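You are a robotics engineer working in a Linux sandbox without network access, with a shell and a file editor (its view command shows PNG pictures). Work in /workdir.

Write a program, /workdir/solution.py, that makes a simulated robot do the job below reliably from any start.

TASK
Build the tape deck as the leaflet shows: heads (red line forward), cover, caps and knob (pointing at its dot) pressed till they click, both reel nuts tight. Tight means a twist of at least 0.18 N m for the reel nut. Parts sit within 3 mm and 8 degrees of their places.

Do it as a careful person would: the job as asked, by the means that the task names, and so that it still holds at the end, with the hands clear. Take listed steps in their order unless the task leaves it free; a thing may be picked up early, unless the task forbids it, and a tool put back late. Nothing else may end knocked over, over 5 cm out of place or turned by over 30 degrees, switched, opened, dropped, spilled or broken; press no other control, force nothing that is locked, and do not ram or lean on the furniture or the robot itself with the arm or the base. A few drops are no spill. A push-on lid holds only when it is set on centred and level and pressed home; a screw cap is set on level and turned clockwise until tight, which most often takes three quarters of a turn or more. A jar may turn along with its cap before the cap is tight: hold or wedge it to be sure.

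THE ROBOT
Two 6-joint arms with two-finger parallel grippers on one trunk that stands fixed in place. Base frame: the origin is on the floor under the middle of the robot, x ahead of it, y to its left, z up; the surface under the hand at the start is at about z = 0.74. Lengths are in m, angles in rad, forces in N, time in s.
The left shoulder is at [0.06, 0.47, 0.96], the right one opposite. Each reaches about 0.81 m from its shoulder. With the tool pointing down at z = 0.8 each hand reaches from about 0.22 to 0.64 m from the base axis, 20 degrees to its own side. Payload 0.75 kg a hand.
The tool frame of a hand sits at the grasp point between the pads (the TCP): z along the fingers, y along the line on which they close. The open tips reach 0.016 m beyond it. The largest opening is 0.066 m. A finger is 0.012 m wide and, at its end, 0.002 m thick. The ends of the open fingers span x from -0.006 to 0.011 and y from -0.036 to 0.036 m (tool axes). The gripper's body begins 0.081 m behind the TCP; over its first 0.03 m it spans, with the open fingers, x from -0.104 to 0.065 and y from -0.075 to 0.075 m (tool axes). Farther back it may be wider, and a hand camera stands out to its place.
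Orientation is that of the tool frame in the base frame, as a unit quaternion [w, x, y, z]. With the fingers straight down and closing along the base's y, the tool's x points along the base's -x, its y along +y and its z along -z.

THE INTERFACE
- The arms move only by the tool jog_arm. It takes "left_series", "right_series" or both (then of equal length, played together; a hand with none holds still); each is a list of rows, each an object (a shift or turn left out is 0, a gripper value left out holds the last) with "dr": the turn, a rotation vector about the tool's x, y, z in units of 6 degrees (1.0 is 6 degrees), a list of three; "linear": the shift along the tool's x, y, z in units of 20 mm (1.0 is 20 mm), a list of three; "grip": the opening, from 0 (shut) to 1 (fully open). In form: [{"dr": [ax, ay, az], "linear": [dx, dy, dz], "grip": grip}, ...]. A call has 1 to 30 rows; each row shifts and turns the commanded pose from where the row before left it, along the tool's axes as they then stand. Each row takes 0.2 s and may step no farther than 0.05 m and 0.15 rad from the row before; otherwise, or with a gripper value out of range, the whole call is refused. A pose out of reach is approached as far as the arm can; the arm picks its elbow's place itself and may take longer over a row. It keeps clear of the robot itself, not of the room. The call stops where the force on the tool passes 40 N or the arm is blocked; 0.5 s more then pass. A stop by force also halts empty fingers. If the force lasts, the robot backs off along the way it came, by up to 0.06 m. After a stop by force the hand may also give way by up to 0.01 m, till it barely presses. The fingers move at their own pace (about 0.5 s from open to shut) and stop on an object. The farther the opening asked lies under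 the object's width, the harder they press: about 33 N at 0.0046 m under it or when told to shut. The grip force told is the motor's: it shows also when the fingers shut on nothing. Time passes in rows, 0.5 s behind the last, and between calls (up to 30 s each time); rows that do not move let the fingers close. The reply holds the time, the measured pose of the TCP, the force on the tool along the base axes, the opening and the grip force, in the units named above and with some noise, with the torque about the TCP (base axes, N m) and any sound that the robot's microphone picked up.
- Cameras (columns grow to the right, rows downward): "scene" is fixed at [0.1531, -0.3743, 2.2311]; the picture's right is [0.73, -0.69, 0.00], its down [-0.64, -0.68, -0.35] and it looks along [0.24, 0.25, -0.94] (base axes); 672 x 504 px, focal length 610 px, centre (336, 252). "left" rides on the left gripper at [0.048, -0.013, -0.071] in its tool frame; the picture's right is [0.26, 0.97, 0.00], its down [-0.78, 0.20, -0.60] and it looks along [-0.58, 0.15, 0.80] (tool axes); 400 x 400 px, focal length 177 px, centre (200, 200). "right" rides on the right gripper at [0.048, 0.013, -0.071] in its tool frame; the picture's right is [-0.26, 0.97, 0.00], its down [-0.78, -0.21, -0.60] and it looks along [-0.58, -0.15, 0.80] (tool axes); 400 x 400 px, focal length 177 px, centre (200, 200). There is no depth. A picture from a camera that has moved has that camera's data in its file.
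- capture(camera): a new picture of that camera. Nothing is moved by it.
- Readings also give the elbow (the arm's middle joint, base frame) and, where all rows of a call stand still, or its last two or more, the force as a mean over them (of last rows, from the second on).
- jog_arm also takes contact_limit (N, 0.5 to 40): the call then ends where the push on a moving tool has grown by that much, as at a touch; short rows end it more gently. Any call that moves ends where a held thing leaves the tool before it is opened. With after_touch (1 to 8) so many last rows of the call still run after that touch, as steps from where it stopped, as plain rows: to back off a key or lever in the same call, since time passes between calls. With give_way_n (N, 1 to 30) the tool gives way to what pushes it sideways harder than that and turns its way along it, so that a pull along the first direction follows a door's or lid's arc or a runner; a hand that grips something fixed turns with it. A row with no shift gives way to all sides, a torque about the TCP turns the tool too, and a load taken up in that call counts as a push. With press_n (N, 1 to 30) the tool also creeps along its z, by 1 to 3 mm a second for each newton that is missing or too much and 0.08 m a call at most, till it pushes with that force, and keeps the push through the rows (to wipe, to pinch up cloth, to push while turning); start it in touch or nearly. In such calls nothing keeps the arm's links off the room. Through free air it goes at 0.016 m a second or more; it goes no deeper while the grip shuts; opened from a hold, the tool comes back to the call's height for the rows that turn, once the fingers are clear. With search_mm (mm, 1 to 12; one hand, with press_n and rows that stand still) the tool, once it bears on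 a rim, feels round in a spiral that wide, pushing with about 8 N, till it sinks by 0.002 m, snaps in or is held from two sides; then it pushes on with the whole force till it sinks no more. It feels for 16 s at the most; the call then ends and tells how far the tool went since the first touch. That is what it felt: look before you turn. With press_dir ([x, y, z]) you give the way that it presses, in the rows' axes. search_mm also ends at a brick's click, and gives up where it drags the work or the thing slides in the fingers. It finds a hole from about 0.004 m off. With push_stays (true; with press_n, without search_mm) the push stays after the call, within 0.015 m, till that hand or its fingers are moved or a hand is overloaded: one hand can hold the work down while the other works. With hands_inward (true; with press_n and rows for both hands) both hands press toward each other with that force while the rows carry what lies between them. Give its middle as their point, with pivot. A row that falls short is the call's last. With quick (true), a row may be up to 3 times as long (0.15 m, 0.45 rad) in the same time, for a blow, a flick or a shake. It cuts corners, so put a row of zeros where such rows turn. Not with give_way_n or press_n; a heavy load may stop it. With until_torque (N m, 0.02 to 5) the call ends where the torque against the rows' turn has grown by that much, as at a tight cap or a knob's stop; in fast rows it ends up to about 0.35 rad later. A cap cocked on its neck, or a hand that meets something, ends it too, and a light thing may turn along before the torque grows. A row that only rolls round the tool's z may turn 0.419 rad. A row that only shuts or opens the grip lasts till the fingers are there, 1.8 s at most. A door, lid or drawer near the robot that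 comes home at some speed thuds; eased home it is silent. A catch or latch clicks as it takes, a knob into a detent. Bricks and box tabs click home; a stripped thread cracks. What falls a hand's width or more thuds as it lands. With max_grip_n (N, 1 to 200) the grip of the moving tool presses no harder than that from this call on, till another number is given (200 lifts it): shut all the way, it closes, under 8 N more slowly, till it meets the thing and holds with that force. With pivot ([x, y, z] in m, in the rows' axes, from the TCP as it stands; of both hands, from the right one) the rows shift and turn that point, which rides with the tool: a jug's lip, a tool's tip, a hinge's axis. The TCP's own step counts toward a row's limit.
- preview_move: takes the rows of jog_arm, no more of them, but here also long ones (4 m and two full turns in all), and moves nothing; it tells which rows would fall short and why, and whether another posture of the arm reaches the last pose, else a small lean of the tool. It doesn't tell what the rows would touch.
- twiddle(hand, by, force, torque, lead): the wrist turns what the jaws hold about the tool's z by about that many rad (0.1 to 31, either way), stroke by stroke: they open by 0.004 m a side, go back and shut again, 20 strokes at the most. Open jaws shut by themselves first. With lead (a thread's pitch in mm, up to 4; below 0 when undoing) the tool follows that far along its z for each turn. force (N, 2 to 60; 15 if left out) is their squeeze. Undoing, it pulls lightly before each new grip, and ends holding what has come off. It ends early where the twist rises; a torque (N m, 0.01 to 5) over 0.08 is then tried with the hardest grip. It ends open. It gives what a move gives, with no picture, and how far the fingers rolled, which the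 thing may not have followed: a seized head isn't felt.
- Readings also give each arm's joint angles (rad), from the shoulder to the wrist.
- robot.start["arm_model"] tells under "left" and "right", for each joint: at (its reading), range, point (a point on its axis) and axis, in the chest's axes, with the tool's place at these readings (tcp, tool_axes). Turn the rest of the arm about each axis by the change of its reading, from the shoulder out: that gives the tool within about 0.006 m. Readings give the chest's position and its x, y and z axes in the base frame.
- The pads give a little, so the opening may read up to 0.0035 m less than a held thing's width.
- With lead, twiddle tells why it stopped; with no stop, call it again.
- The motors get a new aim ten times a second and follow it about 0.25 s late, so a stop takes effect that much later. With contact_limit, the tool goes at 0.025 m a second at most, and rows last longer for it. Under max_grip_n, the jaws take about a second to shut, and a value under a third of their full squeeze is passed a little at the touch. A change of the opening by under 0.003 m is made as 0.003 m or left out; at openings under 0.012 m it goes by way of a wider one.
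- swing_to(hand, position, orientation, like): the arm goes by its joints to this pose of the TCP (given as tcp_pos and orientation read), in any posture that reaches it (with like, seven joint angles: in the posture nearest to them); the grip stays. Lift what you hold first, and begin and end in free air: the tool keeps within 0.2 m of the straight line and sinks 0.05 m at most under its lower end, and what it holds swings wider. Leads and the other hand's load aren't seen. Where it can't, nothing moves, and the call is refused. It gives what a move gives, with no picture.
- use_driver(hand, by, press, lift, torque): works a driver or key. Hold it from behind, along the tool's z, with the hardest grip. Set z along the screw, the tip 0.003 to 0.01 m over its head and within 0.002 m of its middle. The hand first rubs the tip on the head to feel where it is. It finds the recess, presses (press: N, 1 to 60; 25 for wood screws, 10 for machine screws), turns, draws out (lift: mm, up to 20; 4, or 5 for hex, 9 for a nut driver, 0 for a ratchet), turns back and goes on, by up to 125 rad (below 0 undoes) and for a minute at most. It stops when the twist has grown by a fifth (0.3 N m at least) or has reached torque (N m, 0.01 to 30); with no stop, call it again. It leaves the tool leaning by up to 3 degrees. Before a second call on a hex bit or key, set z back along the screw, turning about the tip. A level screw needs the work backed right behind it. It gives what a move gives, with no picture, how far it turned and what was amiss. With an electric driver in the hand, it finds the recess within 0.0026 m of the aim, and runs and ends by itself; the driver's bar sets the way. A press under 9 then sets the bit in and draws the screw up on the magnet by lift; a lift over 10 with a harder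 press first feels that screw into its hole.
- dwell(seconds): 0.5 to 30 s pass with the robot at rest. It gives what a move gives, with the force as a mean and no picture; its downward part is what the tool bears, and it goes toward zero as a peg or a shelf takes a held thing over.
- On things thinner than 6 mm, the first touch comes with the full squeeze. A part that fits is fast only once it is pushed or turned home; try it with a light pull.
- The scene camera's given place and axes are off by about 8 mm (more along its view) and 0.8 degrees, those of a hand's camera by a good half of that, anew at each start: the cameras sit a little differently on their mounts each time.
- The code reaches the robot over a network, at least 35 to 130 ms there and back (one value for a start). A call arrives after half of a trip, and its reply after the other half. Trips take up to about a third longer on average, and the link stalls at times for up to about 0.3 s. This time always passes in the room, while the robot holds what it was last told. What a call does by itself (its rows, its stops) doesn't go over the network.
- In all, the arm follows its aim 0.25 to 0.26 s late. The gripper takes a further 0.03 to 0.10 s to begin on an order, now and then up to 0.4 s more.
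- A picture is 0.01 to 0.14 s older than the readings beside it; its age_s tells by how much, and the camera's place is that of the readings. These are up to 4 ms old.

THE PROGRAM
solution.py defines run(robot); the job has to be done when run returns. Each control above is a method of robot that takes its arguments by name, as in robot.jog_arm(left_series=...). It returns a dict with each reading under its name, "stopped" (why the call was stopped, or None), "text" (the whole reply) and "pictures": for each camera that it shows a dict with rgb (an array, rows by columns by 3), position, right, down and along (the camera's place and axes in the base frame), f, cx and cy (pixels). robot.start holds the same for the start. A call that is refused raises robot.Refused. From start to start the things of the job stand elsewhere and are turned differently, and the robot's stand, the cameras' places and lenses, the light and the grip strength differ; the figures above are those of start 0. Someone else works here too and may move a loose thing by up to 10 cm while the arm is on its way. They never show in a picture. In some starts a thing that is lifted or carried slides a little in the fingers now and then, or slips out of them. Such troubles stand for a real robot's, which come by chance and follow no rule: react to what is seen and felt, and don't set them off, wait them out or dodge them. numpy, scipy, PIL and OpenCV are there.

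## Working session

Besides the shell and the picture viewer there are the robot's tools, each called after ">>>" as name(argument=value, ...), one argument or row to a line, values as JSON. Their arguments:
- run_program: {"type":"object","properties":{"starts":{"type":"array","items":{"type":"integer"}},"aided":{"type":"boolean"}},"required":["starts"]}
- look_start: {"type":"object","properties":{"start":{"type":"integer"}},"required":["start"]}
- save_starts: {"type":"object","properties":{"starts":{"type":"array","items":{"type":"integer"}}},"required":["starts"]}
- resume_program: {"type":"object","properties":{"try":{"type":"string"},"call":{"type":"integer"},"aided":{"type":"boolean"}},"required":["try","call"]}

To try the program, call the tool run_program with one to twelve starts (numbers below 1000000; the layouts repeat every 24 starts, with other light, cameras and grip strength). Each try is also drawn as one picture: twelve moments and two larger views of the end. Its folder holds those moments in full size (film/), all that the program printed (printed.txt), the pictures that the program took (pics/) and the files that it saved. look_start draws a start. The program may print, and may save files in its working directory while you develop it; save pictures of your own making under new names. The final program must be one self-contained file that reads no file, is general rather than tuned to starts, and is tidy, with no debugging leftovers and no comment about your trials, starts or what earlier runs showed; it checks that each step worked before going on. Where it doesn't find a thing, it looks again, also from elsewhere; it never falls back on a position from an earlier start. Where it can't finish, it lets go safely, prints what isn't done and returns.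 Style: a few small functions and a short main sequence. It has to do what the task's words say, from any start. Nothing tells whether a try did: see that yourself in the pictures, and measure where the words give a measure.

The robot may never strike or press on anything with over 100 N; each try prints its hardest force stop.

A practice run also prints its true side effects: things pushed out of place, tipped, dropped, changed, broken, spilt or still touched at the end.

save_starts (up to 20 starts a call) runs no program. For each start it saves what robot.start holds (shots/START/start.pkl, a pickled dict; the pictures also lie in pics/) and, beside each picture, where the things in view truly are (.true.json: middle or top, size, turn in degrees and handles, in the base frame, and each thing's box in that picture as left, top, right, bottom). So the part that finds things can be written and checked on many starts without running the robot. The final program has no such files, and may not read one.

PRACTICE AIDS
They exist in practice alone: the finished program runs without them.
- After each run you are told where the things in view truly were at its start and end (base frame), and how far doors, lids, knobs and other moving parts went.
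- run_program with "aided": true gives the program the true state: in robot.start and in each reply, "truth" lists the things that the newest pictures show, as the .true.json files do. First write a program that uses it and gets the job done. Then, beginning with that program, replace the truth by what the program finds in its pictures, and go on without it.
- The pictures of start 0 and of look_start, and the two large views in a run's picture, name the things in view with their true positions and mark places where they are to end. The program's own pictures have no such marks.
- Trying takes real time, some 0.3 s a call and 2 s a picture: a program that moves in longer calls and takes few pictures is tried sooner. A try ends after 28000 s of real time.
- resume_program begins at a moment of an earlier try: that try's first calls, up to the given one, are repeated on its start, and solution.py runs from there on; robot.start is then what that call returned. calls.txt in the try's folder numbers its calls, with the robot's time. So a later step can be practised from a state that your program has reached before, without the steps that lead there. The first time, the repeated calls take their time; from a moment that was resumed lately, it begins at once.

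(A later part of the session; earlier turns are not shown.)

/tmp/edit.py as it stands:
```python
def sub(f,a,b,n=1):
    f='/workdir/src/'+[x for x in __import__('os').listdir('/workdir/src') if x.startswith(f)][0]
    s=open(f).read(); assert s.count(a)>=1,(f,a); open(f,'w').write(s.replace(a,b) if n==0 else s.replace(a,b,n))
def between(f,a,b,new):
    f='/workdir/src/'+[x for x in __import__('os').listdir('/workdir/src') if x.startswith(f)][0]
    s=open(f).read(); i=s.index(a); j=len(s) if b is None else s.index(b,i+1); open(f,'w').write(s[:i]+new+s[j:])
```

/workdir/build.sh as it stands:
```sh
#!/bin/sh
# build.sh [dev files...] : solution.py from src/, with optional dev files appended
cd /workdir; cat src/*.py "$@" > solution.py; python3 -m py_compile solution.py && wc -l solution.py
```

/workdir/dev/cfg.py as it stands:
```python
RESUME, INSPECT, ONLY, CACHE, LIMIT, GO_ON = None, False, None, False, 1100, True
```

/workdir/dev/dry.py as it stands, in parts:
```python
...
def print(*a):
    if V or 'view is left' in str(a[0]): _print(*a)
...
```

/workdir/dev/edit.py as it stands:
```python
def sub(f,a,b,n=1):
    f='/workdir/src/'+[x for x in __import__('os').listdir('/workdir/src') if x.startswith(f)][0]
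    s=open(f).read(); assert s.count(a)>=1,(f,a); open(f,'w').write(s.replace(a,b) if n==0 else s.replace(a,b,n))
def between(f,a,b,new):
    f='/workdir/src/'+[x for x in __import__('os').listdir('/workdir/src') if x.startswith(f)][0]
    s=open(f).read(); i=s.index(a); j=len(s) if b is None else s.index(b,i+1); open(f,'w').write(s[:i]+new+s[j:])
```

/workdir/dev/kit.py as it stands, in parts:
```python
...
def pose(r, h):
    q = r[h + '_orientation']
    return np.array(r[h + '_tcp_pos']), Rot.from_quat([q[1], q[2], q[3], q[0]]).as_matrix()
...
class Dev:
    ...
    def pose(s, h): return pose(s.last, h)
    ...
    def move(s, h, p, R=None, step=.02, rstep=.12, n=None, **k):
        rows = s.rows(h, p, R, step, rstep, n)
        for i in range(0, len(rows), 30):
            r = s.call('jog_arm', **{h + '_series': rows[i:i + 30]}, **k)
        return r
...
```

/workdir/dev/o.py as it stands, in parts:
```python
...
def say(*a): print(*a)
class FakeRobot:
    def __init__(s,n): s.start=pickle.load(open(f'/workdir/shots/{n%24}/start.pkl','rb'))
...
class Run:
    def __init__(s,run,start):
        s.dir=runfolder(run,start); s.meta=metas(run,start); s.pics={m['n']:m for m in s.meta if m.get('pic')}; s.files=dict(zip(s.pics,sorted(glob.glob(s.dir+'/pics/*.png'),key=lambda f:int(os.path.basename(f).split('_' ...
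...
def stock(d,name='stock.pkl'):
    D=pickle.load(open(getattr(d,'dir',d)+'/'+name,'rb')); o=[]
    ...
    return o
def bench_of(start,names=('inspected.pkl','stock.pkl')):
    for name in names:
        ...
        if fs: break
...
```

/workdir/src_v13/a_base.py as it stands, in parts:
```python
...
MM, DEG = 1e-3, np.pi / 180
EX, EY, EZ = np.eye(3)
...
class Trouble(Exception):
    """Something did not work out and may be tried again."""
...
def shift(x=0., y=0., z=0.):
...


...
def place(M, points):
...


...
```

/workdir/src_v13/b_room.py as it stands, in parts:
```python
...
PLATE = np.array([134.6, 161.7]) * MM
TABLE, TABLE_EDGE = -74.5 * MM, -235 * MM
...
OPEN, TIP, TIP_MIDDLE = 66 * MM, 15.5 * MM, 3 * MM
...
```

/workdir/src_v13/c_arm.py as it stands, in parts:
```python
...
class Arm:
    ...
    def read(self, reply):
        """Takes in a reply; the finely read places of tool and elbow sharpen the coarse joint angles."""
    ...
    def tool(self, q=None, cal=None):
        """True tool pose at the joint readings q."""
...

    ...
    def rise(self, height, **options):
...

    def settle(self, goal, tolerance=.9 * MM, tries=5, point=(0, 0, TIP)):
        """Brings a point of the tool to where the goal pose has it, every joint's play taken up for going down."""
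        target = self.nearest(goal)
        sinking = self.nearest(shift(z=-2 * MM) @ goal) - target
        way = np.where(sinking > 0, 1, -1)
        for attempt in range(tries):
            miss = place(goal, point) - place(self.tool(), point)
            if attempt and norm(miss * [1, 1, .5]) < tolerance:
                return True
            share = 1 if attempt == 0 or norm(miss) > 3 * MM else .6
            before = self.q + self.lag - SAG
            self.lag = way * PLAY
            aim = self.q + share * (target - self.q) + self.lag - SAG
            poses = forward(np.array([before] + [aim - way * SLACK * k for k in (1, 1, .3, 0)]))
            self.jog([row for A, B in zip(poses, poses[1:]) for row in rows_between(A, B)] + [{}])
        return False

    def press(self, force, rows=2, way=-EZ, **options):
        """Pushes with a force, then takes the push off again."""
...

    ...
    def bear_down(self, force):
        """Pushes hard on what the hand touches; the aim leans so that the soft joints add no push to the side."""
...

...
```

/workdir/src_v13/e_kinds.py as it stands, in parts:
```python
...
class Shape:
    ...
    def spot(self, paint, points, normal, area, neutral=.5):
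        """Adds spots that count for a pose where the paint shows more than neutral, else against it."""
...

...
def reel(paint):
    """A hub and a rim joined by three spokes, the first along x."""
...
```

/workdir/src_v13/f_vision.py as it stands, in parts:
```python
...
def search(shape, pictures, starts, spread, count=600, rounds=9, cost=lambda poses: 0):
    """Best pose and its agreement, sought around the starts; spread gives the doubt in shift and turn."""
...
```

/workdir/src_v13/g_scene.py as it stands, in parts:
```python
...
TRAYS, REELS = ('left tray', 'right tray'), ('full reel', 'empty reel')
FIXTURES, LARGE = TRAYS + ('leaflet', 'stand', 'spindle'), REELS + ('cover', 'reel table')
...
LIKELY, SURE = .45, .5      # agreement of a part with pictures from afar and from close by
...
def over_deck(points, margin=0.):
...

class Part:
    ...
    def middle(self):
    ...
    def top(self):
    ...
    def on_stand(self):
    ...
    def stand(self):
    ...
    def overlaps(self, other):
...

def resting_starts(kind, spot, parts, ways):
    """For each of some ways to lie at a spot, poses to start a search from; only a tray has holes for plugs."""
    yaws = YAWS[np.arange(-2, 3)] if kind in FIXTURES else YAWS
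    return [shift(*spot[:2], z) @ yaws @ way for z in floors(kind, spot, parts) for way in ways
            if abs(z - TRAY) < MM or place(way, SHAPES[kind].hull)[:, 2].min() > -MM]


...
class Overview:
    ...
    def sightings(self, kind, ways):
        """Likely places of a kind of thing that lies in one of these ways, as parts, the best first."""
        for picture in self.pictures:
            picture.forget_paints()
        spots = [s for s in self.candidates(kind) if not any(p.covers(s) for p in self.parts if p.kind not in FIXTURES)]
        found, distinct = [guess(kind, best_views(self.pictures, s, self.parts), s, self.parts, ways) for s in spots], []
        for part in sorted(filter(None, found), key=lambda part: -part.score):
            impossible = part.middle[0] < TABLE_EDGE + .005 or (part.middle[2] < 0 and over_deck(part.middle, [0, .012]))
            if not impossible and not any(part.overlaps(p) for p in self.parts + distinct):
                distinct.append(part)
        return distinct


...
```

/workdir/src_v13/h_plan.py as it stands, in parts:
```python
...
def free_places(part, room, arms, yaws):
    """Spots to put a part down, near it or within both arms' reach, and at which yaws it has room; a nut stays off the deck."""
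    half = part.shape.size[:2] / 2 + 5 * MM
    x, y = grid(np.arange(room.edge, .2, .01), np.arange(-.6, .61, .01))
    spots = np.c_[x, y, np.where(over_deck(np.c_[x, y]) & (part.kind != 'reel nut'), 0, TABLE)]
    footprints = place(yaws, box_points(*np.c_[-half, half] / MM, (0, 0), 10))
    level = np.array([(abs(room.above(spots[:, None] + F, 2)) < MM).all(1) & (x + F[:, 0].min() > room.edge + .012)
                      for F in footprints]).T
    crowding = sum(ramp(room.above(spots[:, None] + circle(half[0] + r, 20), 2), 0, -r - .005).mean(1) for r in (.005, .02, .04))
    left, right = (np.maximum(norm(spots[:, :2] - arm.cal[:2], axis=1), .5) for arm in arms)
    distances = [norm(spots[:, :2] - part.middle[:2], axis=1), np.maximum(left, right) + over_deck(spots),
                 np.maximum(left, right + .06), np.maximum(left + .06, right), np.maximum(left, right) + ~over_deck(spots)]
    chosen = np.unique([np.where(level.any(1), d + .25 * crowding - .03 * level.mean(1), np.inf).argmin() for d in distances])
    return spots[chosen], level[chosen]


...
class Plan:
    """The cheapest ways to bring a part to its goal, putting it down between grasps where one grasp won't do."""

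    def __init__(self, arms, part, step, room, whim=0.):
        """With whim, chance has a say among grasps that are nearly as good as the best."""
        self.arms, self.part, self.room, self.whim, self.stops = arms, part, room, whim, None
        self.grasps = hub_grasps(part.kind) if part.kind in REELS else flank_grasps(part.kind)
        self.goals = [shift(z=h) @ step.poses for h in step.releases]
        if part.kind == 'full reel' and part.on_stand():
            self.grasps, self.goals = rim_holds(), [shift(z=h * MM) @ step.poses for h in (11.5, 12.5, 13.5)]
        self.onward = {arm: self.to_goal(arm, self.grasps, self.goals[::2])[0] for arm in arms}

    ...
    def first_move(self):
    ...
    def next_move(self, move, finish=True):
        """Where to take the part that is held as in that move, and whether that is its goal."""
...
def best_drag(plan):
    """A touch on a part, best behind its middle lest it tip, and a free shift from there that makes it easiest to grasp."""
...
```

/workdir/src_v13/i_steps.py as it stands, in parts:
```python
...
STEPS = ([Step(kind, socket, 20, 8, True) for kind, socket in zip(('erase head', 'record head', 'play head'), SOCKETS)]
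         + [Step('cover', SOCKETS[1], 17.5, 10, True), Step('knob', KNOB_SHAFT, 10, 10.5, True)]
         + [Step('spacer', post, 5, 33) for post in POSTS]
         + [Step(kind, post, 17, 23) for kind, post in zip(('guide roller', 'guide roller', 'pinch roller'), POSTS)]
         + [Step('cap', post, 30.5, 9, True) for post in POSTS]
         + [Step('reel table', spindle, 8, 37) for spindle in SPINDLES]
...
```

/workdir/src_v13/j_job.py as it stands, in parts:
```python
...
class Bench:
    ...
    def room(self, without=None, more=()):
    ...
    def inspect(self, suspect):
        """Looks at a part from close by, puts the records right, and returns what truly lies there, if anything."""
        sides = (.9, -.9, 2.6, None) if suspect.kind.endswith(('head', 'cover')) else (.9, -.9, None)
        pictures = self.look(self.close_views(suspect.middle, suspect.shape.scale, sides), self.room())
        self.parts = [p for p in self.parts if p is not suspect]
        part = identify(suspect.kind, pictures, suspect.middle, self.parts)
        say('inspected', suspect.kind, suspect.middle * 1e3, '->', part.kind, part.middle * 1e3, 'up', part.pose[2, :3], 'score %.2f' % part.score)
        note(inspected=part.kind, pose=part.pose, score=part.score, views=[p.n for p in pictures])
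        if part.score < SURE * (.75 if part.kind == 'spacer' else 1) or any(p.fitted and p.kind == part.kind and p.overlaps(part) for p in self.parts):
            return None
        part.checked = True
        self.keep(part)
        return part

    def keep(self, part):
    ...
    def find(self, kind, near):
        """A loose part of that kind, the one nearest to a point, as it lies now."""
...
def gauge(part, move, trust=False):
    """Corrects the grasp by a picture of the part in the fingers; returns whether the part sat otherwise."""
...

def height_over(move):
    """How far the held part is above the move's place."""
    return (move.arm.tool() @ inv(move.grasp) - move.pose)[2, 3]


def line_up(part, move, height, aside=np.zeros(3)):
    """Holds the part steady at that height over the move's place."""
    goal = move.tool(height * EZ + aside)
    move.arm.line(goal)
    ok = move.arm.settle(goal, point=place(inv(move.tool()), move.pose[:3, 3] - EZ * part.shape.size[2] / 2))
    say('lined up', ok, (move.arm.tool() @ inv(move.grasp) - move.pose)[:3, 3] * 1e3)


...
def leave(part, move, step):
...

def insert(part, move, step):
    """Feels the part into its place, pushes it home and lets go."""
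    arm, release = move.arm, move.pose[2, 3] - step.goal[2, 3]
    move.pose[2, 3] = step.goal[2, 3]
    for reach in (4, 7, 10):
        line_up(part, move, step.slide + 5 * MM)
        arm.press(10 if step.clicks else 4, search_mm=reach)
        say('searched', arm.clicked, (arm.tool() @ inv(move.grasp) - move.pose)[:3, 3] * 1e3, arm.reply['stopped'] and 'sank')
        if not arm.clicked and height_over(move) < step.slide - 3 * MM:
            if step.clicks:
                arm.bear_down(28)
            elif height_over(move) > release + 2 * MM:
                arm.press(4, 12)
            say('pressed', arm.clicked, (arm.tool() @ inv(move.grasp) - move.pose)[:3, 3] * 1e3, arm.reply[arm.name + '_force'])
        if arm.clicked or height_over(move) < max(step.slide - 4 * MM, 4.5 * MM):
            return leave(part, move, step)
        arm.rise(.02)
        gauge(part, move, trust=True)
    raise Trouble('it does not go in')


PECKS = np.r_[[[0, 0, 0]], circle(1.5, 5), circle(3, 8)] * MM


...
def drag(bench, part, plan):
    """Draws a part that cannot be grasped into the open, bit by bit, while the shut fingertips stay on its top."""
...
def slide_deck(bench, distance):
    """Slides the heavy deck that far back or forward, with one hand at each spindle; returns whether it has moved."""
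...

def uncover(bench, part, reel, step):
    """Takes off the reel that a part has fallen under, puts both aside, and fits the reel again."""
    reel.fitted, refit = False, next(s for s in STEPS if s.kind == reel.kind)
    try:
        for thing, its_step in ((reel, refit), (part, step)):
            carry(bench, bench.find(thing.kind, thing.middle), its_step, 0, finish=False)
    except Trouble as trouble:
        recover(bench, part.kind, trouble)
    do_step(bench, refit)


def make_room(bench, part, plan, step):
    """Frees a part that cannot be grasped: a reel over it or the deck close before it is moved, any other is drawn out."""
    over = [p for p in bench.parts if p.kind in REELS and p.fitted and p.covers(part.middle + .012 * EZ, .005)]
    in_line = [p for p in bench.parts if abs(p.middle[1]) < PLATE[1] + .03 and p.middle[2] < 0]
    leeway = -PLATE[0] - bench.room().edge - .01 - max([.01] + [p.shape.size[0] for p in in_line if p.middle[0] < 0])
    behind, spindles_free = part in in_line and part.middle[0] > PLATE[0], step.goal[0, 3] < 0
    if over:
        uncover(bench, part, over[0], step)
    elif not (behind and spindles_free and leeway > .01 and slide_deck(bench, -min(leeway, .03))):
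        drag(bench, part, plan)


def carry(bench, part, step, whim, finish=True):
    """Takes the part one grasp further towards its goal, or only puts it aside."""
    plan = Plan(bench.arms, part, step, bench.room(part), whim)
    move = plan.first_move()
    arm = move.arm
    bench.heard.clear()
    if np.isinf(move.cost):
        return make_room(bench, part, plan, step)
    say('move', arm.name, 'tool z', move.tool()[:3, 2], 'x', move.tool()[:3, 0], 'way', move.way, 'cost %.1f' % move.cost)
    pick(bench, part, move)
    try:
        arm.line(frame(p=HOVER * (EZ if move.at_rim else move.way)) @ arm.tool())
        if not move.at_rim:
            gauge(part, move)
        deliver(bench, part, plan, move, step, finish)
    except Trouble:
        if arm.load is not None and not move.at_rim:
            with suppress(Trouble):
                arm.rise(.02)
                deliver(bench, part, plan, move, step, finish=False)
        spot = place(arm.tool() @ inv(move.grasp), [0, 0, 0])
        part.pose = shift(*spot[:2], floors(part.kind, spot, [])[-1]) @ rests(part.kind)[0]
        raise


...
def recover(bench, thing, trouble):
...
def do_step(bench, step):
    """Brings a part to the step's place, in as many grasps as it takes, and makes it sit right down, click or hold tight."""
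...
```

```bash
cd /workdir && for d in runs/02[2-9]* runs/03* runs/04*; do [ -f $d/dev.txt ] && { n=$(sed -n '/===== 16 /,/===== 17/p' $d/dev.txt | grep -c "of 42.0"); [ $n -gt 0 ] && { echo -n "$(basename $d): "; sed -n '/===== 16 /,/===== 17/p' $d/dev.txt | grep -E "move |gripped|gauge|TROUBLE|set down|searched|examined|FAILED" | sed -E 's/^ *[0-9]+ +[0-9]+ //; s/ +/ /g; s/miss in.*//; s/ x \[.*//; s/was.*w / w/; s/ score//' | tr '\n' ';' | cut -c1-330; echo; }; }; done 2>/dev/null | grep . | tail -30
```

```text
024_start61: move left tool z [ 0.48 -0.6 -0.64];gripped 0.0 of 42.0 ;TROUBLE the fingers did not close on it properly;move left tool z [ 0.71 -0.03 -0.71];gripped 40.0 of 42.0 ;gauge 0.64  w40.0;gauge 0.40  w40.0;searched False [-1.21 0.47 0.53] sank;examined full reel [ 0.51 -0.8 0. 0. 0. 16.25] 0.89;
024_start62: move left tool z [ 0. -0.09 -1. ];gripped 40.300000000000004 of 42.0 ;gauge 0.68  w40.3;gauge 0.53  w40.3;searched False [0.65 0.56 0.83] sank;examined full reel [ 0.64 -0.38 -0.72 0. 0. -14.47] 0.77;
024_start63: move left tool z [ 0.25 -0.34 -0.91];gripped 40.0 of 42.0 ;gauge 0.87  w40.0;gauge 0.62  w40.0;searched False [ 0.16 0.61 12.49] sank;examined full reel [-0.05 -0.43 -0.05 0. 0. 2.82] 0.71;
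024_start70: move left tool z [ 0.69 -0.14 -0.71];gripped 0.0 of 42.0 ;TROUBLE the fingers did not close on it properly;move left tool z [ 0.69 -0.14 -0.71];gripped 0.0 of 42.0 ;TROUBLE the fingers did not close on it properly;move left tool z [ 0.7 -0.13 -0.71];gripped 0.0 of 42.0 ;TROUBLE the fingers did not close on it properly;move left 
024_start71: move left tool z [ 0.66 0.24 -0.71];gripped 40.0 of 42.0 ;gauge 0.68  w40.0;gauge 0.45  w40.0;searched False [ 0.18 -1.76 21.57] None;gauge 0.60  w40.0;searched False [ 0.73 -1.62 11.95] sank;examined full reel [ 0.11 -0.18 0.54 0. 0. 26.74] 0.92;
038_start110: move left tool z [ 0.06 -0.9 -0.42];gripped 16.3 of 18.8 ;TROUBLE it has slipped out of the fingers;move left tool z [ 0.03 -0.17 -0.98];gripped 40.0 of 42.0 ;gauge 0.97  w40.0;TROUBLE it has slipped out of the fingers;examined full reel [-0.12 1.3 18.04 0. 0. 23.15] 0.01;FAILED dev time limit;
```

```bash
cd /workdir && cat > dev/t_acc.py <<'EOF'
import glob,re,numpy as np
for d in sorted(glob.glob('runs/031*')+glob.glob('runs/038*')+glob.glob('runs/041*')+glob.glob('runs/04[2-9]*')):
    try: L=open(d+'/dev.txt').read().split('\n')
    except: continue
    for l in L:
        m=re.search(r'inspected (.*?) \[(.*?)\] -> (.*?) \[(.*?)\] up \[(.*?)\] score (.*)',l)
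        if m:
            a,b=(np.array(m.group(k).split(),float) for k in (2,4)); s=float(m.group(6))
            if .25<s<.52 and np.linalg.norm(a-b)<5: print(d[5:],l.split()[0],m.group(3),np.round(b),'moved %.1f'%np.linalg.norm(a-b),s)
            if s>=.5 and b[0]>255: print('   far',d[5:],l.split()[0],m.group(3),np.round(b),s)
EOF
python3 dev/t_acc.py | grep -v "far 042_start134"
```

```text
031_start100 481 spacer [-177.   12.  -70.] moved 0.8 0.42
031_start101 716 guide roller [102. 154.  13.] moved 2.4 0.27
   far 038_start110 980 reel table [268. 335. -66.] 1.1
038_start114 731 spacer [-24. 394. -68.] moved 2.1 0.33
038_start114 830 spacer [-125.  214.  -70.] moved 4.5 0.28
038_start114 884 spacer [-24. 393. -61.] moved 1.2 0.33
   far 041_start125 665 guide roller [303. 264. -52.] 0.56
041_start125 739 guide roller [101. 154.  13.] moved 1.0 0.29
042_start132 86 erase head [243. 192. -66.] moved 4.8 0.27
042_start134 698 guide roller [20.  1.  7.] moved 1.3 0.47
042_start134 725 guide roller [20.  1.  7.] moved 0.3 0.48
042_start134 1025 guide roller [20.  1.  7.] moved 0.5 0.5
   far 042_start136 1459 reel table [ 257. -338.  -66.] 1.23
042_start143 1200 cap [-75. -83.   8.] moved 1.3 0.42
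042_start143 1438 cap [-74. -83.   8.] moved 0.9 0.41
042_start143 1592 cap [-74. -83.   8.] moved 2.0 0.33
```

```bash
cd /workdir && cat > /tmp/e.py <<'EOF'
exec(open('/workdir/dev/edit.py').read())
sub('c_', 'tolerance=.9 * MM, tries=5, point=(0, 0, TIP)):', 'tolerance=.9 * MM, point=(0, 0, TIP)):')
sub('c_', """        for attempt in range(tries):
            miss = place(goal, point) - place(self.tool(), point)
            if attempt and norm(miss * [1, 1, .5]) < tolerance:
""", """        for attempt in range(11):
            miss = place(goal, point) - place(self.tool(), point)
            if attempt and norm(miss * [1, 1, .5]) < tolerance * max(1, attempt / 3.5):
""")
between('j_', 'def insert', 'PECKS =', '''def insert(part, move, step):
    """Feels the part into its place, pushes it home and lets go; one that has slid off to the side is set on anew."""
    arm, release = move.arm, move.pose[2, 3] - step.goal[2, 3]
    move.pose[2, 3] = step.goal[2, 3]
    for reach in (4, 4, 7, 10):
        line_up(part, move, step.slide + 5 * MM)
        arm.press(10 if step.clicks else 4, search_mm=reach)
        say('searched', arm.clicked, (arm.tool() @ inv(move.grasp) - move.pose)[:3, 3] * 1e3, arm.reply['stopped'] and 'sank')
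        centred = norm(offset_of(move)[:2]) < (reach + 1.5) * MM
        if centred and not arm.clicked and offset_of(move)[2] < step.slide - 3 * MM:
            if step.clicks:
                arm.bear_down(28)
            elif offset_of(move)[2] > release + 2 * MM:
                arm.press(4, 12)
            say('pressed', arm.clicked, (arm.tool() @ inv(move.grasp) - move.pose)[:3, 3] * 1e3, arm.reply[arm.name + '_force'])
        if arm.clicked or (centred and offset_of(move)[2] < max(step.slide - 4 * MM, 4.5 * MM)):
            return leave(part, move, step)
        arm.rise(max(.02, step.slide + .012 - offset_of(move)[2]))
        gauge(part, move, trust=True)
    raise Trouble('it does not go in')


''')
between('j_', 'def height_over', 'def line_up', '''def offset_of(move):
    """How far the held part is from the move's place."""
    return (move.arm.tool() @ inv(move.grasp) - move.pose)[:3, 3]


''')
sub('j_', 'height_over(move)', 'offset_of(move)[2]', 0)
sub('j_', """        if part.score < SURE * (.75 if part.kind == 'spacer' else 1) or any(p.fitted and p.kind == part.kind and p.overlaps(part) for p in self.parts):
            return None
""", """        faint = part.kind == 'spacer' or norm(part.middle - suspect.middle) < 3 * MM
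        known = any(p.fitted and p.kind == part.kind and p.overlaps(part) for p in self.parts)
        if part.score < SURE * (.75 if faint else 1) or known or not possible(part.middle, self.parts):
            return None
""")
sub('g_', """            impossible = part.middle[0] < TABLE_EDGE + .005 or (part.middle[2] < 0 and over_deck(part.middle, [0, .012]))
            if not impossible and not any(part.overlaps(p) for p in self.parts + distinct):
""", """            if possible(part.middle, self.parts) and not any(part.overlaps(p) for p in self.parts + distinct):
""")
sub('g_', """def resting_starts(""", '''def possible(spot, parts):
    """Whether a thing can lie there: not off the table, within the deck or under the leaflet."""
    leaflets = [(spot - p.middle, p.pose[:3, 1]) for p in parts if p.kind == 'leaflet']
    return not (spot[0] < TABLE_EDGE + .005 or (spot[2] < 0 and over_deck(spot, [0, .008]))
                or any(abs(offset @ along) < .235 and abs(offset @ np.cross(along, EZ)) < .09 for offset, along in leaflets))


def resting_starts(''')
between('j_', 'def uncover', 'def carry', '''def uncover(bench, part, reel, step):
    """Puts aside the reel that a part lies under; if it was fitted, the part is put aside too and the reel fitted again."""
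    fitted, reel.fitted, refit = reel.fitted, False, next(s for s in STEPS if s.kind == reel.kind)
    try:
        for thing, its_step in ((reel, refit), (part, step))[:1 + fitted]:
            carry(bench, bench.find(thing.kind, thing.middle), its_step, 0, finish=False)
    except Trouble as trouble:
        recover(bench, part.kind, trouble)
    if fitted:
        do_step(bench, refit)


def make_room(bench, part, plan, step):
    """Frees a part that cannot be grasped: the deck close before it is moved, or it is drawn out, or a reel over it is taken away."""
    over = [p for p in bench.parts if p.kind in REELS and p.middle[2] > part.top()
            and norm((p.middle - part.middle)[:2]) < (.069 if p.fitted else .095)]
    in_line = [p for p in bench.parts if abs(p.middle[1]) < PLATE[1] + .03 and p.middle[2] < 0]
    leeway = -PLATE[0] - bench.room().edge - .01 - max([.01] + [p.shape.size[0] for p in in_line if p.middle[0] < 0])
    behind, spindles_free = part in in_line and part.middle[0] > PLATE[0], step.goal[0, 3] < 0
    if behind and spindles_free and leeway > .01 and slide_deck(bench, -min(leeway, .03)):
        return
    try:
        drag(bench, part, plan)
    except Unreachable:
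        if not over:
            raise
        uncover(bench, part, over[0], step)


''')
sub('j_', "plan = Plan(bench.arms, part, step, bench.room(part), whim)", "plan = Plan(bench.arms, part, step, bench.room(part), whim, finish)")
sub('h_', "def __init__(self, arms, part, step, room, whim=0.):", "def __init__(self, arms, part, step, room, whim=0., finish=True):")
sub('h_', "if part.kind == 'full reel' and part.on_stand():", "if part.kind == 'full reel' and part.on_stand() and finish:")
sub('h_', "a nut stays off the deck", "nuts and reels stay off the deck")
sub('h_', "(part.kind != 'reel nut')", "(part.kind not in REELS + ('reel nut',))")
EOF
python3 /tmp/e.py; grep -n "settle(" src/*.py; grep -n "offset_of" src/*.py | wc -l; cat dev/exp10.py; sed -n 40,100p dev/o.py
```

```text
src/c_arm.py:128:    def settle(self, goal, tolerance=.9 * MM, point=(0, 0, TIP)):
src/j_job.py:183:    arm.settle(clear)
src/j_job.py:252:    ok = move.arm.settle(goal, point=place(inv(move.tool()), move.pose[:3, 3] - EZ * part.shape.size[2] / 2))
src/j_job.py:389:    arm.settle(clear, 1.5 * MM)
9
RESUME = ('038_start112', 18, 1744)
    for p,d in zip(pics,D['pics']): p.truth=d.get('truth')
    for a in arms.values(): a.white=D['arms'][a.name].get('white') if D['arms'][a.name].get('white') is not None else plate_colour([p for p in pics if p.arm is a][:8]) if any(p.arm is a for p in pics) else None
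    return arms,pics,D

NAME={'roller spacer':'spacer','roller cap':'cap','head cover':'cover'}
def seen_edges(shape,M,p):
    E=shape.edges; eye=place(inv(M),p.camera[:3,3]); f=lambda n:((eye-E[:,:3])*n).sum(1)>0
    a,b=f(E[:,6:9]),f(E[:,9:12]); return place(M,E[(a^b)|(a&b&(E[:,12]>0)),:3])
def marks(shape,M,p):
    o=[np.zeros((0,3))]; eye=place(inv(M),p.camera[:3,3])
    for k,S in shape.spots.items():
        if k in('red','steel') and k!=shape.paint: o.append(place(M,S[(S[:,6]>0)&(((eye-S[:,:3])*S[:,3:6]).sum(1)>0),:3]))
    if 'green' in shape.spots and shape.paint!='green': o.append(place(M,[[0,0,-.018]]))
    return np.concatenate(o)
def show(shape,M,p,text='',size=160,gamma=.8):
    return overlay(p,[seen_edges(shape,M,p),marks(shape,M,p)],text=text,centre=M[:3,3],rad=shape.size.max()*.6+.012,size=size,gamma=gamma)

def ortho(pics,z=TABLE,cell=.002,xr=(-.28,.42),yr=(-.62,.68)):
    x,y=np.meshgrid(np.arange(xr[1],xr[0],-cell),np.arange(yr[1],yr[0],-cell),indexing='ij'); P=np.stack([x,y,0*x+z],-1); A=0;W=1e-12
    for p in pics:
        uv=p.project(P); d=p.camera[:3,3]-P; w=sample(p.free,uv)*(d[...,2]/norm(d,axis=-1))**30*(place(p.view,P)[...,2]>.02)
        A=A+sample(p.rgb,uv)*w[...,None]; W=W+w
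    return np.uint8(np.clip(A/W[...,None],0,255))

def runfolder(run,start): return glob.glob(f'/workdir/runs/{run:03d}_start{start}*')[0]
def metas(run,start):
    f=open(runfolder(run,start)+'/meta.pkl','rb'); o=[]
    while True:
        try: o.append(pickle.load(f))
        except Exception: return o
class Run:
    def __init__(s,run,start):
        s.dir=runfolder(run,start); s.meta=metas(run,start); s.pics={m['n']:m for m in s.meta if m.get('pic')}; s.files=dict(zip(s.pics,sorted(glob.glob(s.dir+'/pics/*.png'),key=lambda f:int(os.path.basename(f).split('_')[0]))[-len(s.pics):])); s.robot=FakeRobot(start); s.arms={k:Arm(s.robot,k,[]) for k in('left','right')}
    def pic(s,n):
        m=s.pics[n]; a=copy.copy(s.arms[m['arm']]); a.cal,a.nominal_mount,a.q,a.width,a.white=m['cal'],m['mount'],m['q'],m['width'],m['white']
        P=Picture(a,dict(rgb=np.array(Image.open(s.files[n]).convert('RGB')),f=m['f'],cx=200,cy=200)); P.n=n; P.by=m['by']; P.truth=m['truth']; return P
    def by(s,word): return [n for n,m in s.pics.items() if word in m['by']]

def note(**k): pass
def stock(d,name='stock.pkl'):
    D=pickle.load(open(getattr(d,'dir',d)+'/'+name,'rb')); o=[]
    for d in D['parts']: p=Part(d['kind'],d['pose'],d['score']); p.__dict__.update(d); o.append(p)
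    return o
def bench_of(start,names=('inspected.pkl','stock.pkl')):
    for name in names:
        fs=sorted(glob.glob(f'/workdir/runs/*_start{start}/{name}'))
        if fs: break
    b=Bench(FakeRobot(start)); D=pickle.load(open(fs[-1],'rb'))
    for a,d in zip(b.arms,D['arms']): a.__dict__.update({k:v for k,v in d.items() if k in('cal','doubt','nominal_mount','white')})
    b.parts=stock(os.path.dirname(fs[-1]),name); return b
```

```bash
cd /workdir && export OMP_NUM_THREADS=1 OPENBLAS_NUM_THREADS=1; sed -i 's/over_deck(spot, \[0, .008\])/over_deck(spot, [0, .01])/' src/g_scene.py; cat > /tmp/t.py <<'EOF'
exec(open('/workdir/dev/o.py').read())
b=bench_of(136,('after6.pkl',))
for p in b.parts: print(p.kind,p.middle*1e3,p.fitted,p.checked, possible(p.middle,b.parts))
sp=[p for p in b.parts if p.kind=='spacer' and not p.fitted][0]; sp.pose=shift(.1578,.319,-.0695)
reel=[p for p in b.parts if p.kind=='full reel'][0]
plan=Plan(b.arms,reel,STEPS[16],b.room(reel),0,False); m=plan.first_move(); print(m.arm.name,m.cost,m.tool()[:3,2])
m2,fin=plan.next_move(m,False); print(m2.pose[:3,3]*1e3,m2.cost,m2.tool()[:3,2])
b.parts.append(reel.stand()); reel.pose=m2.pose
plan=Plan(b.arms,sp,STEPS[7],b.room(sp)); m=plan.first_move(); print('spacer',m.arm.name,m.cost,m.tool()[:3,2])
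if np.isinf(m.cost): print(best_drag(plan)[1])
plan=Plan(b.arms,reel,STEPS[16],b.room(reel)); m=plan.first_move(); print('reel',m.arm.name,m.cost,m.tool()[:3,2])
# all layouts: can the full reel be put aside?
for s in range(120,144):
    try: b=bench_of(s,('stock.pkl',))
    except Exception as e: continue
    for i,k in ((16,'full reel'),(17,'empty reel')):
        reel=[p for p in b.parts if p.kind==k][0]
        plan=Plan(b.arms,reel,STEPS[i],b.room(reel),0,False); m=plan.first_move()
        try: m2,fin=plan.next_move(m,False); print(s,k,m.arm.name,'%.1f'%m.cost,m.tool()[:3,2],m2.pose[:3,3]*1e3,'%.1f'%m2.cost)
        except Exception as e: print(s,k,m.cost,e)
    assert all(possible(p.middle,b.parts) for p in b.parts if p.kind not in FIXTURES),s
EOF
python3 /tmp/t.py 2>&1 | cut -c1-150; cat runs/042_start136/calls.txt | sed -n 536,544p | cut -c1-120
```

```text
leaflet [364.161   5.523  54.355] False False False
right tray [ -75.352 -315.226  -68.5  ] False False True
left tray [-72.872 283.368 -68.5  ] False False True
full reel [ 91.461 336.898 -32.5  ] False False True
empty reel [  69.25  -307.466  -32.5  ] False False True
reel table [ 239.846 -344.375  -66.5  ] False False True
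reel table [158.219 445.209 -66.5  ] False False True
reel nut [  22.482 -387.14   -65.5  ] False False True
reel nut [ -79.295 -448.858  -60.5  ] False False True
cap [-171.948 -211.14   -68.   ] False False True
cap [-156.313 -315.886  -68.   ] False False True
cap [-197.159 -335.83   -68.   ] False False True
pinch roller [  34.006 -489.673  -67.5  ] False False True
guide roller [173.132 -57.108 -67.5  ] False False True
spacer [237.422 361.68  -69.5  ] False False True
guide roller [-144.381 -251.725  -61.137] False False True
erase head [-68.956  48.692  20.914] True True True
record head [-68.907  12.542  20.223] True True True
play head [-67.741 -25.743  20.222] True True True
cover [-67.051  12.384  18.111] True True True
knob [-102.833  125.165   10.422] True True True
spacer [-39.506 137.668   5.425] True True True
spacer [ -39.489 -138.697    5.501] True True True
left 1.4811541637806438 [ 0.209 -0.675 -0.707]
[ 85.  280.  -68.5] 4.698808649659172 [ 0.354 -0.612 -0.707]
spacer left 5.393507053446977 [ 0.383  0.    -0.924]
reel left inf [-0.383  0.663 -0.643]
123 full reel left 0.5 [ 0.035 -0.421 -0.906] [ 95.  280.  -68.5] 3.2
123 empty reel right 0.2 [ 0.081 -0.031 -0.996] [  95.  -290.   -68.5] 2.8
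Traceback (most recent call last):
  File "/tmp/t.py", line 21, in <module>
    assert all(possible(p.middle,b.parts) for p in b.parts if p.kind not in FIXTURES),s
           ~~~^^^^^^^^^^^^^^^^^^^^^^^^^^^^^^^^^^^^^^^^^^^^^^^^^^^^^^^^^^^^^^^^^^^^^^^
AssertionError: 123
536 1076.7 s jog_arm
537 1079.5 s jog_arm
538 1079.5 s capture
539 1082.5 s jog_arm
540 1082.6 s capture
541 1086.5 s jog_arm
542 1091.5 s jog_arm
543 1091.6 s capture
544 1096.6 s jog_arm
```

```bash
cd /workdir && export OMP_NUM_THREADS=1 OPENBLAS_NUM_THREADS=1; cat > /tmp/t.py <<'EOF'
exec(open('/workdir/dev/o.py').read())
b=bench_of(136,('after6.pkl',))
sp=[p for p in b.parts if p.kind=='spacer' and not p.fitted][0]; sp.pose=shift(.1578,.319,-.0695)
reel=[p for p in b.parts if p.kind=='full reel'][0]; b.keep(reel)
plan=Plan(b.arms,reel,STEPS[16],b.room(reel),0,False); m=plan.first_move(); print(m.arm.name,m.cost,m.tool()[:3,2])
m2,fin=plan.next_move(m,False); print(m2.pose[:3,3]*1e3,m2.cost,m2.tool()[:3,2])
reel.pose=m2.pose
plan=Plan(b.arms,sp,STEPS[7],b.room(sp)); m=plan.first_move(); print('spacer',m.arm.name,m.cost,m.tool()[:3,2])
if np.isinf(m.cost): print(best_drag(plan)[1])
plan=Plan(b.arms,reel,STEPS[16],b.room(reel)); m=plan.first_move(); print('reel',m.arm.name,m.cost,m.tool()[:3,2])
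# all layouts: can the full reel be put aside?
for s in range(120,144):
    try: b=bench_of(s,('stock.pkl',))
    except Exception as e: continue
    for i,k in ((16,'full reel'),(17,'empty reel')):
        reel=[p for p in b.parts if p.kind==k][0]; b.keep(reel)
        plan=Plan(b.arms,reel,STEPS[i],b.room(reel),0,False); m=plan.first_move()
        try:
            m2,fin=plan.next_move(m,False); old=reel.pose; reel.pose=m2.pose; c=Plan(b.arms,reel,STEPS[i],b.room(reel)).first_move().cost; reel.pose=old
            print(s,k,m.arm.name,'%.1f'%m.cost,m.tool()[:3,2],m2.pose[:3,3]*1e3,'%.1f'%m2.cost,'then %.1f'%c)
        except Exception as e: print(s,k,m.cost,e)
    for p in b.parts:
        if p.kind not in FIXTURES and not possible(p.middle,b.parts): print('   IMPOSSIBLE',p.kind,p.middle*1e3,p.score,b.parts[0].middle*1e3)
EOF
python3 /tmp/t.py 2>&1 | cut -c1-150
```

```text
left 1.4811541637806438 [ 0.209 -0.675 -0.707]
[-125.   480.   -68.5] 4.698808649659172 [-0.542 -0.455 -0.707]
spacer left 4.547853669292431 [ 0.377 -0.066 -0.924]
reel left 1.4811541637806438 [-0.542 -0.455 -0.707]
123 full reel left 0.5 [ 0.035 -0.421 -0.906] [195.  220.  -68.5] 4.6 then 1.1
123 empty reel right 0.2 [ 0.081 -0.031 -0.996] [  75.  -430.   -68.5] 2.8 then 0.2
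   IMPOSSIBLE erase head [ 362.594 -133.505  -64.5  ] 0.6210484 [342.8    30.411  54.355]
124 full reel left 0.9 [ 0.061 -0.57  -0.819] [-125.   500.   -68.5] 3.8 then 0.9
124 empty reel right 0.2 [ 0.035 -0.08  -0.996] [ 165.  -390.   -68.5] 2.8 then 0.2
125 full reel left 0.9 [ 0.243 -0.519 -0.819] [125.  580.  -68.5] 3.8 then 0.9
125 empty reel right 0.2 [ 0.053 -0.069 -0.996] [ 165.  -420.   -68.5] 2.8 then 0.2
   IMPOSSIBLE guide roller [314.244 260.407 -59.59 ] 0.717868 [338.625  44.402  54.355]
126 full reel left 0.9 [ 0.217 -0.531 -0.819] [-135.   500.   -68.5] 3.9 then 0.9
126 empty reel right 0.2 [ 0.043 -0.076 -0.996] [ 125.  -480.   -68.5] 2.8 then 0.2
128 full reel left 1.4 [ 0.705  0.049 -0.707] [185.  250.  -68.5] 6.6 then 2.4
128 empty reel right 0.2 [ 0.072 -0.05  -0.996] [ 195.  -360.   -68.5] 3.4 then 0.3
129 full reel left 2.8 [ 0.171 -0.747 -0.643] [ 65.  510.  -68.5] 5.5 then 1.4
129 empty reel right 0.2 [ 0.055  0.068 -0.996] [  35.  -510.   -68.5] 2.8 then 0.2
131 full reel left inf [-0.121  0.757 -0.643] [165.  410.  -68.5] 31.9 then inf
131 empty reel right 0.2 [ 0.079  0.037 -0.996] [  15.  -540.   -68.5] 2.8 then 0.2
132 full reel left 1.0 [ 0.194 -0.54  -0.819] [195.  330.  -68.5] 5.6 then 1.8
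132 empty reel right 0.3 [ 0.232 -0.252 -0.94 ] [  75.  -470.   -68.5] 3.0 then 0.3
   IMPOSSIBLE erase head [244.391 191.111 -64.5  ] 0.63288987 [344.019  15.115  54.355]
133 full reel left 2.1 [ 0.7    0.1   -0.707] [-125.   510.   -68.5] 5.0 then 1.8
133 empty reel right 0.2 [ 0.006  0.087 -0.996] [ 185.  -410.   -68.5] 2.8 then 0.2
134 full reel left 0.2 [-0.078  0.038 -0.996] [-135.   510.   -68.5] 2.8 then 0.2
134 empty reel right 0.2 [ 0.068 -0.054 -0.996] [ 185.  -420.   -68.5] 2.8 then 0.2
135 full reel left 0.5 [ 0.25  -0.341 -0.906] [115.  480.  -68.5] 3.2 then 0.5
135 empty reel right 0.2 [ 0.073 -0.048 -0.996] [ 195.  -430.   -68.5] 3.4 then 0.3
136 full reel left 1.5 [ 0.209 -0.675 -0.707] [ 85.  540.  -68.5] 4.7 then 1.5
136 empty reel right 0.2 [ 0.035  0.08  -0.996] [ 145.  -440.   -68.5] 2.8 then 0.2
137 full reel left 0.5 [ 0.411  0.1   -0.906] [ 95.  530.  -68.5] 3.2 then 0.5
137 empty reel right 0.2 [ 0.073 -0.047 -0.996] [ 195.  -410.   -68.5] 3.7 then 0.3
138 full reel left 0.5 [ 0.102 -0.41  -0.906] [-145.   480.   -68.5] 3.2 then 0.5
138 empty reel right 0.2 [ 0.044 -0.075 -0.996] [ 195.  -410.   -68.5] 2.8 then 0.2
   IMPOSSIBLE guide roller [254.685 236.142 -61.2  ] 0.5923895 [366.641  59.788  54.355]
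139 full reel left inf [-0.569 -0.513 -0.643] [ 55.  520.  -68.5] 31.5 then inf
139 empty reel right 0.2 [ 0.07  -0.052 -0.996] [  75.  -420.   -68.5] 2.8 then 0.2
140 full reel left inf [ 0.73  -0.231 -0.643] [155.  430.  -68.5] 31.7 then inf
140 empty reel 0.20605692199302078 no place for the empty reel
141 full reel left 1.4 [ 0.419 -0.569 -0.707] [195.  390.  -68.5] 5.7 then 1.7
141 empty reel right 0.5 [ 0.417 -0.068 -0.906] [   5.  -530.   -68.5] 3.0 then 0.3
142 full reel left 7.8 [ 0.63  -0.127 -0.766] [-135.   550.   -68.5] 4.6 then 1.6
142 empty reel 1.1308546296820934 no place for the empty reel
143 full reel 1.4350646155658204 no place for the full reel
143 empty reel 0.21057445092236685 no place for the empty reel
   IMPOSSIBLE guide roller [201.962  56.533 -61.2  ] 0.780762 [ 328.984 -101.234   54.355]
```

```bash
cd /workdir && export OMP_NUM_THREADS=1 OPENBLAS_NUM_THREADS=1; cat > /tmp/t.py <<'EOF'
exec(open('/workdir/dev/o.py').read())
out={}
for f in sorted(glob.glob('/workdir/runs/0[2-4]*/stock.pkl')):
    s=int(f.split('start')[-1].split('/')[0]); 
    try: P=stock(os.path.dirname(f))
    except Exception: continue
    L=[p for p in P if p.kind=='leaflet']
    if not L: continue
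    L=L[0]; al=L.pose[:3,1]; near=[]
    for p in P:
        if p.kind in FIXTURES: continue
        o=p.middle-L.middle
        if abs(o@al)<.26 and abs(o@np.cross(al,EZ))<.135: near.append('%s(%.0f %.0f|%.2f)'%(p.kind,o@np.cross(al,EZ)*1e3,o@al*1e3,p.score))
    out.setdefault(s%24,[]).append('%d: %.0f %.0f %.0f° %.2f %s'%(s,*L.middle[:2]*1e3,np.arctan2(-al[0],al[1])/DEG,L.score,' '.join(near)))
for k in sorted(out): print(k,' | '.join(out[k]))
EOF
python3 /tmp/t.py 2>&1 | cut -c1-330
```

```text
0 48: 345 127 19° 0.25  | 48: 347 127 19° 0.27  | 96: 346 128 19° 0.27 
1 49: 321 28 -3° 0.29  | 73: 320 29 -3° 0.32 
2 50: 352 -72 -2° 0.31  | 98: 351 -73 -2° 0.27 
3 51: 342 31 -19° 0.26 guide roller(-117 -175|1.06) | 75: 342 32 -19° 0.26 guide roller(-118 -175|1.24) | 99: 342 32 -19° 0.26 guide roller(-118 -176|1.13) | 123: 343 30 -19° 0.22 guide roller(-119 -174|1.03) erase head(73 -148|0.62)
4 52: 364 23 14° 0.16  | 100: 364 21 14° 0.22  | 124: 363 22 14° 0.22 
5 53: 337 48 -3° 0.25  | 101: 338 48 -3° 0.25  | 125: 339 44 -3° 0.20 guide roller(-35 215|0.72)
6 54: 331 57 -3° 0.20  | 54: 331 60 -3° 0.24  | 102: 331 57 -3° 0.21  | 126: 331 62 -4° 0.23 
7 55: 356 2 9° 0.33  | 79: 355 3 10° 0.29 
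8 56: 350 -28 -15° 0.25  | 104: 351 -28 -15° 0.26  | 128: 351 -28 -15° 0.30 
9 57: 317 -106 -6° 0.23  | 105: 317 -107 -6° 0.33  | 129: 317 -107 -6° 0.34 
10 58: 369 -24 3° 0.29  | 106: 371 -25 3° 0.27 
11 59: 340 93 -18° 0.29  | 83: 341 92 -18° 0.29  | 107: 340 93 -18° 0.33  | 131: 340 92 -18° 0.31 
12 60: 343 14 15° 0.30  | 84: 343 13 15° 0.30  | 132: 344 15 16° 0.28 erase head(-49 196|0.63)
13 61: 305 -30 1° 0.35  | 109: 305 -31 1° 0.37  | 133: 305 -28 1° 0.34 
14 62: 319 -17 -4° 0.28 guide roller(-128 -136|1.35) spacer(-133 117|1.41) | 86: 319 -5 -4° 0.28 guide roller(-127 -147|1.34) spacer(-132 106|1.30) | 110: 320 -13 -4° 0.27 guide roller(-128 -140|1.41) spacer(-132 113|1.36) | 134: 320 -16 -4° 0.27 guide roller(-128 -136|1.49) spacer(-132 117|1.33)
15 63: 365 50 -3° 0.31  | 63: 365 49 -3° 0.31  | 111: 367 49 -3° 0.28  | 135: 366 49 -3° 0.27 
16 88: 362 7 13° 0.25  | 112: 364 6 13° 0.25  | 136: 364 6 13° 0.25 
17 65: 305 -35 3° 0.31  | 113: 304 -35 3° 0.31  | 137: 304 -36 3° 0.29 
18 66: 367 60 12° 0.21  | 66: 367 59 12° 0.22  | 114: 366 59 13° 0.23  | 138: 367 60 12° 0.22 guide roller(-71 196|0.59)
19 67: 325 -92 8° 0.28  | 115: 326 -93 8° 0.27  | 139: 326 -92 8° 0.30 
20 68: 316 -60 -8° 0.41  | 92: 318 -60 -8° 0.30  | 116: 318 -59 -7° 0.33  | 140: 317 -59 -8° 0.33 
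21 93: 332 121 -8° 0.29  | 117: 332 121 -8° 0.26  | 141: 331 121 -9° 0.33 
22 70: 338 12 12° 0.26  | 118: 336 21 12° 0.25  | 142: 335 15 11° 0.30 
23 71: 330 -101 20° 0.28  | 119: 330 -101 19° 0.25  | 143: 329 -101 19° 0.27 guide roller(-68 191|0.78)
```

```bash
cd /workdir && echo "RESUME, ONLY = ('042_start136', 6, 540), [7, 14, 16]" > dev/exp10.py && ./build.sh dev/hooks.py dev/cfg.py dev/exp10.py dev/exp8.py
```

```text
2258 solution.py
```

>>> resume_program(
  try="042_start136",
  call=540,
)

```text
start 136: the program ran to its end; ended at 1438 s after 187 calls; force stops 0; side effects: none; picture: runs/043_start136/film.png
truly, at the start (base frame, m): reel table middle [0.631, 0.295, 0.748], turned -91.0 degrees; full reel middle [0.564, 0.186, 0.782], turned -102.0 degrees; reel table middle [0.715, -0.494, 0.748], turned -112.0 degrees; empty reel middle [0.544, -0.457, 0.782], turned -83.0 degrees; roller spacer middle [0.711, 0.212, 0.745], turned -9.0 degrees; guide roller middle [0.648, -0.207, 0.747], turned -26.0 degrees; roller spacer middle [0.422, 0.198, 0.757], turned 145.0 degrees; guide roller middle [0.33, -0.402, 0.753], turned 22.0 degrees; roller spacer middle [0.266, 0.18, 0.745], turned 175.0 degrees; pinch roller middle [0.509, -0.639, 0.747], turned 112.0 degrees; reel nut middle [0.396, -0.599, 0.754], turned -10.0 degrees; reel nut middle [0.498, -0.537, 0.749], turned -77.0 degrees; roller cap middle [0.303, -0.362, 0.746], turned 4.0 degrees; roller cap middle [0.278, -0.486, 0.746], turned 116.0 degrees; roller cap middle [0.319, -0.466, 0.746], turned 4.0 degrees; erase head middle [0.619, 0.086, 0.75], turned 80.0 degrees
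truly, at the end (base frame, m): reel table middle [0.533, -0.07, 0.823], turned -88.0 degrees; full reel middle [0.533, -0.071, 0.837], turned -86.0 degrees; reel table middle [0.715, -0.494, 0.748], turned -112.0 degrees; empty reel middle [0.544, -0.457, 0.782], turned -83.0 degrees; roller spacer middle [0.383, -0.244, 0.82], turned 155.0 degrees; guide roller middle [0.648, -0.207, 0.747], turned -26.0 degrees; roller spacer middle [0.435, -0.012, 0.82], turned 138.0 degrees; guide roller middle [0.33, -0.402, 0.753], turned 22.0 degrees; roller spacer middle [0.435, -0.288, 0.82], turned 0.0 degrees; pinch roller middle [0.509, -0.639, 0.747], turned 112.0 degrees; reel nut middle [0.396, -0.599, 0.754], turned -10.0 degrees; reel nut middle [0.498, -0.537, 0.749], turned -77.0 degrees; roller cap middle [0.303, -0.362, 0.746], turned 4.0 degrees; roller cap middle [0.278, -0.486, 0.746], turned 116.0 degrees; roller cap middle [0.319, -0.466, 0.746], turned 4.0 degrees; head cover middle [0.407, -0.138, 0.833], turned -90.0 degrees
```

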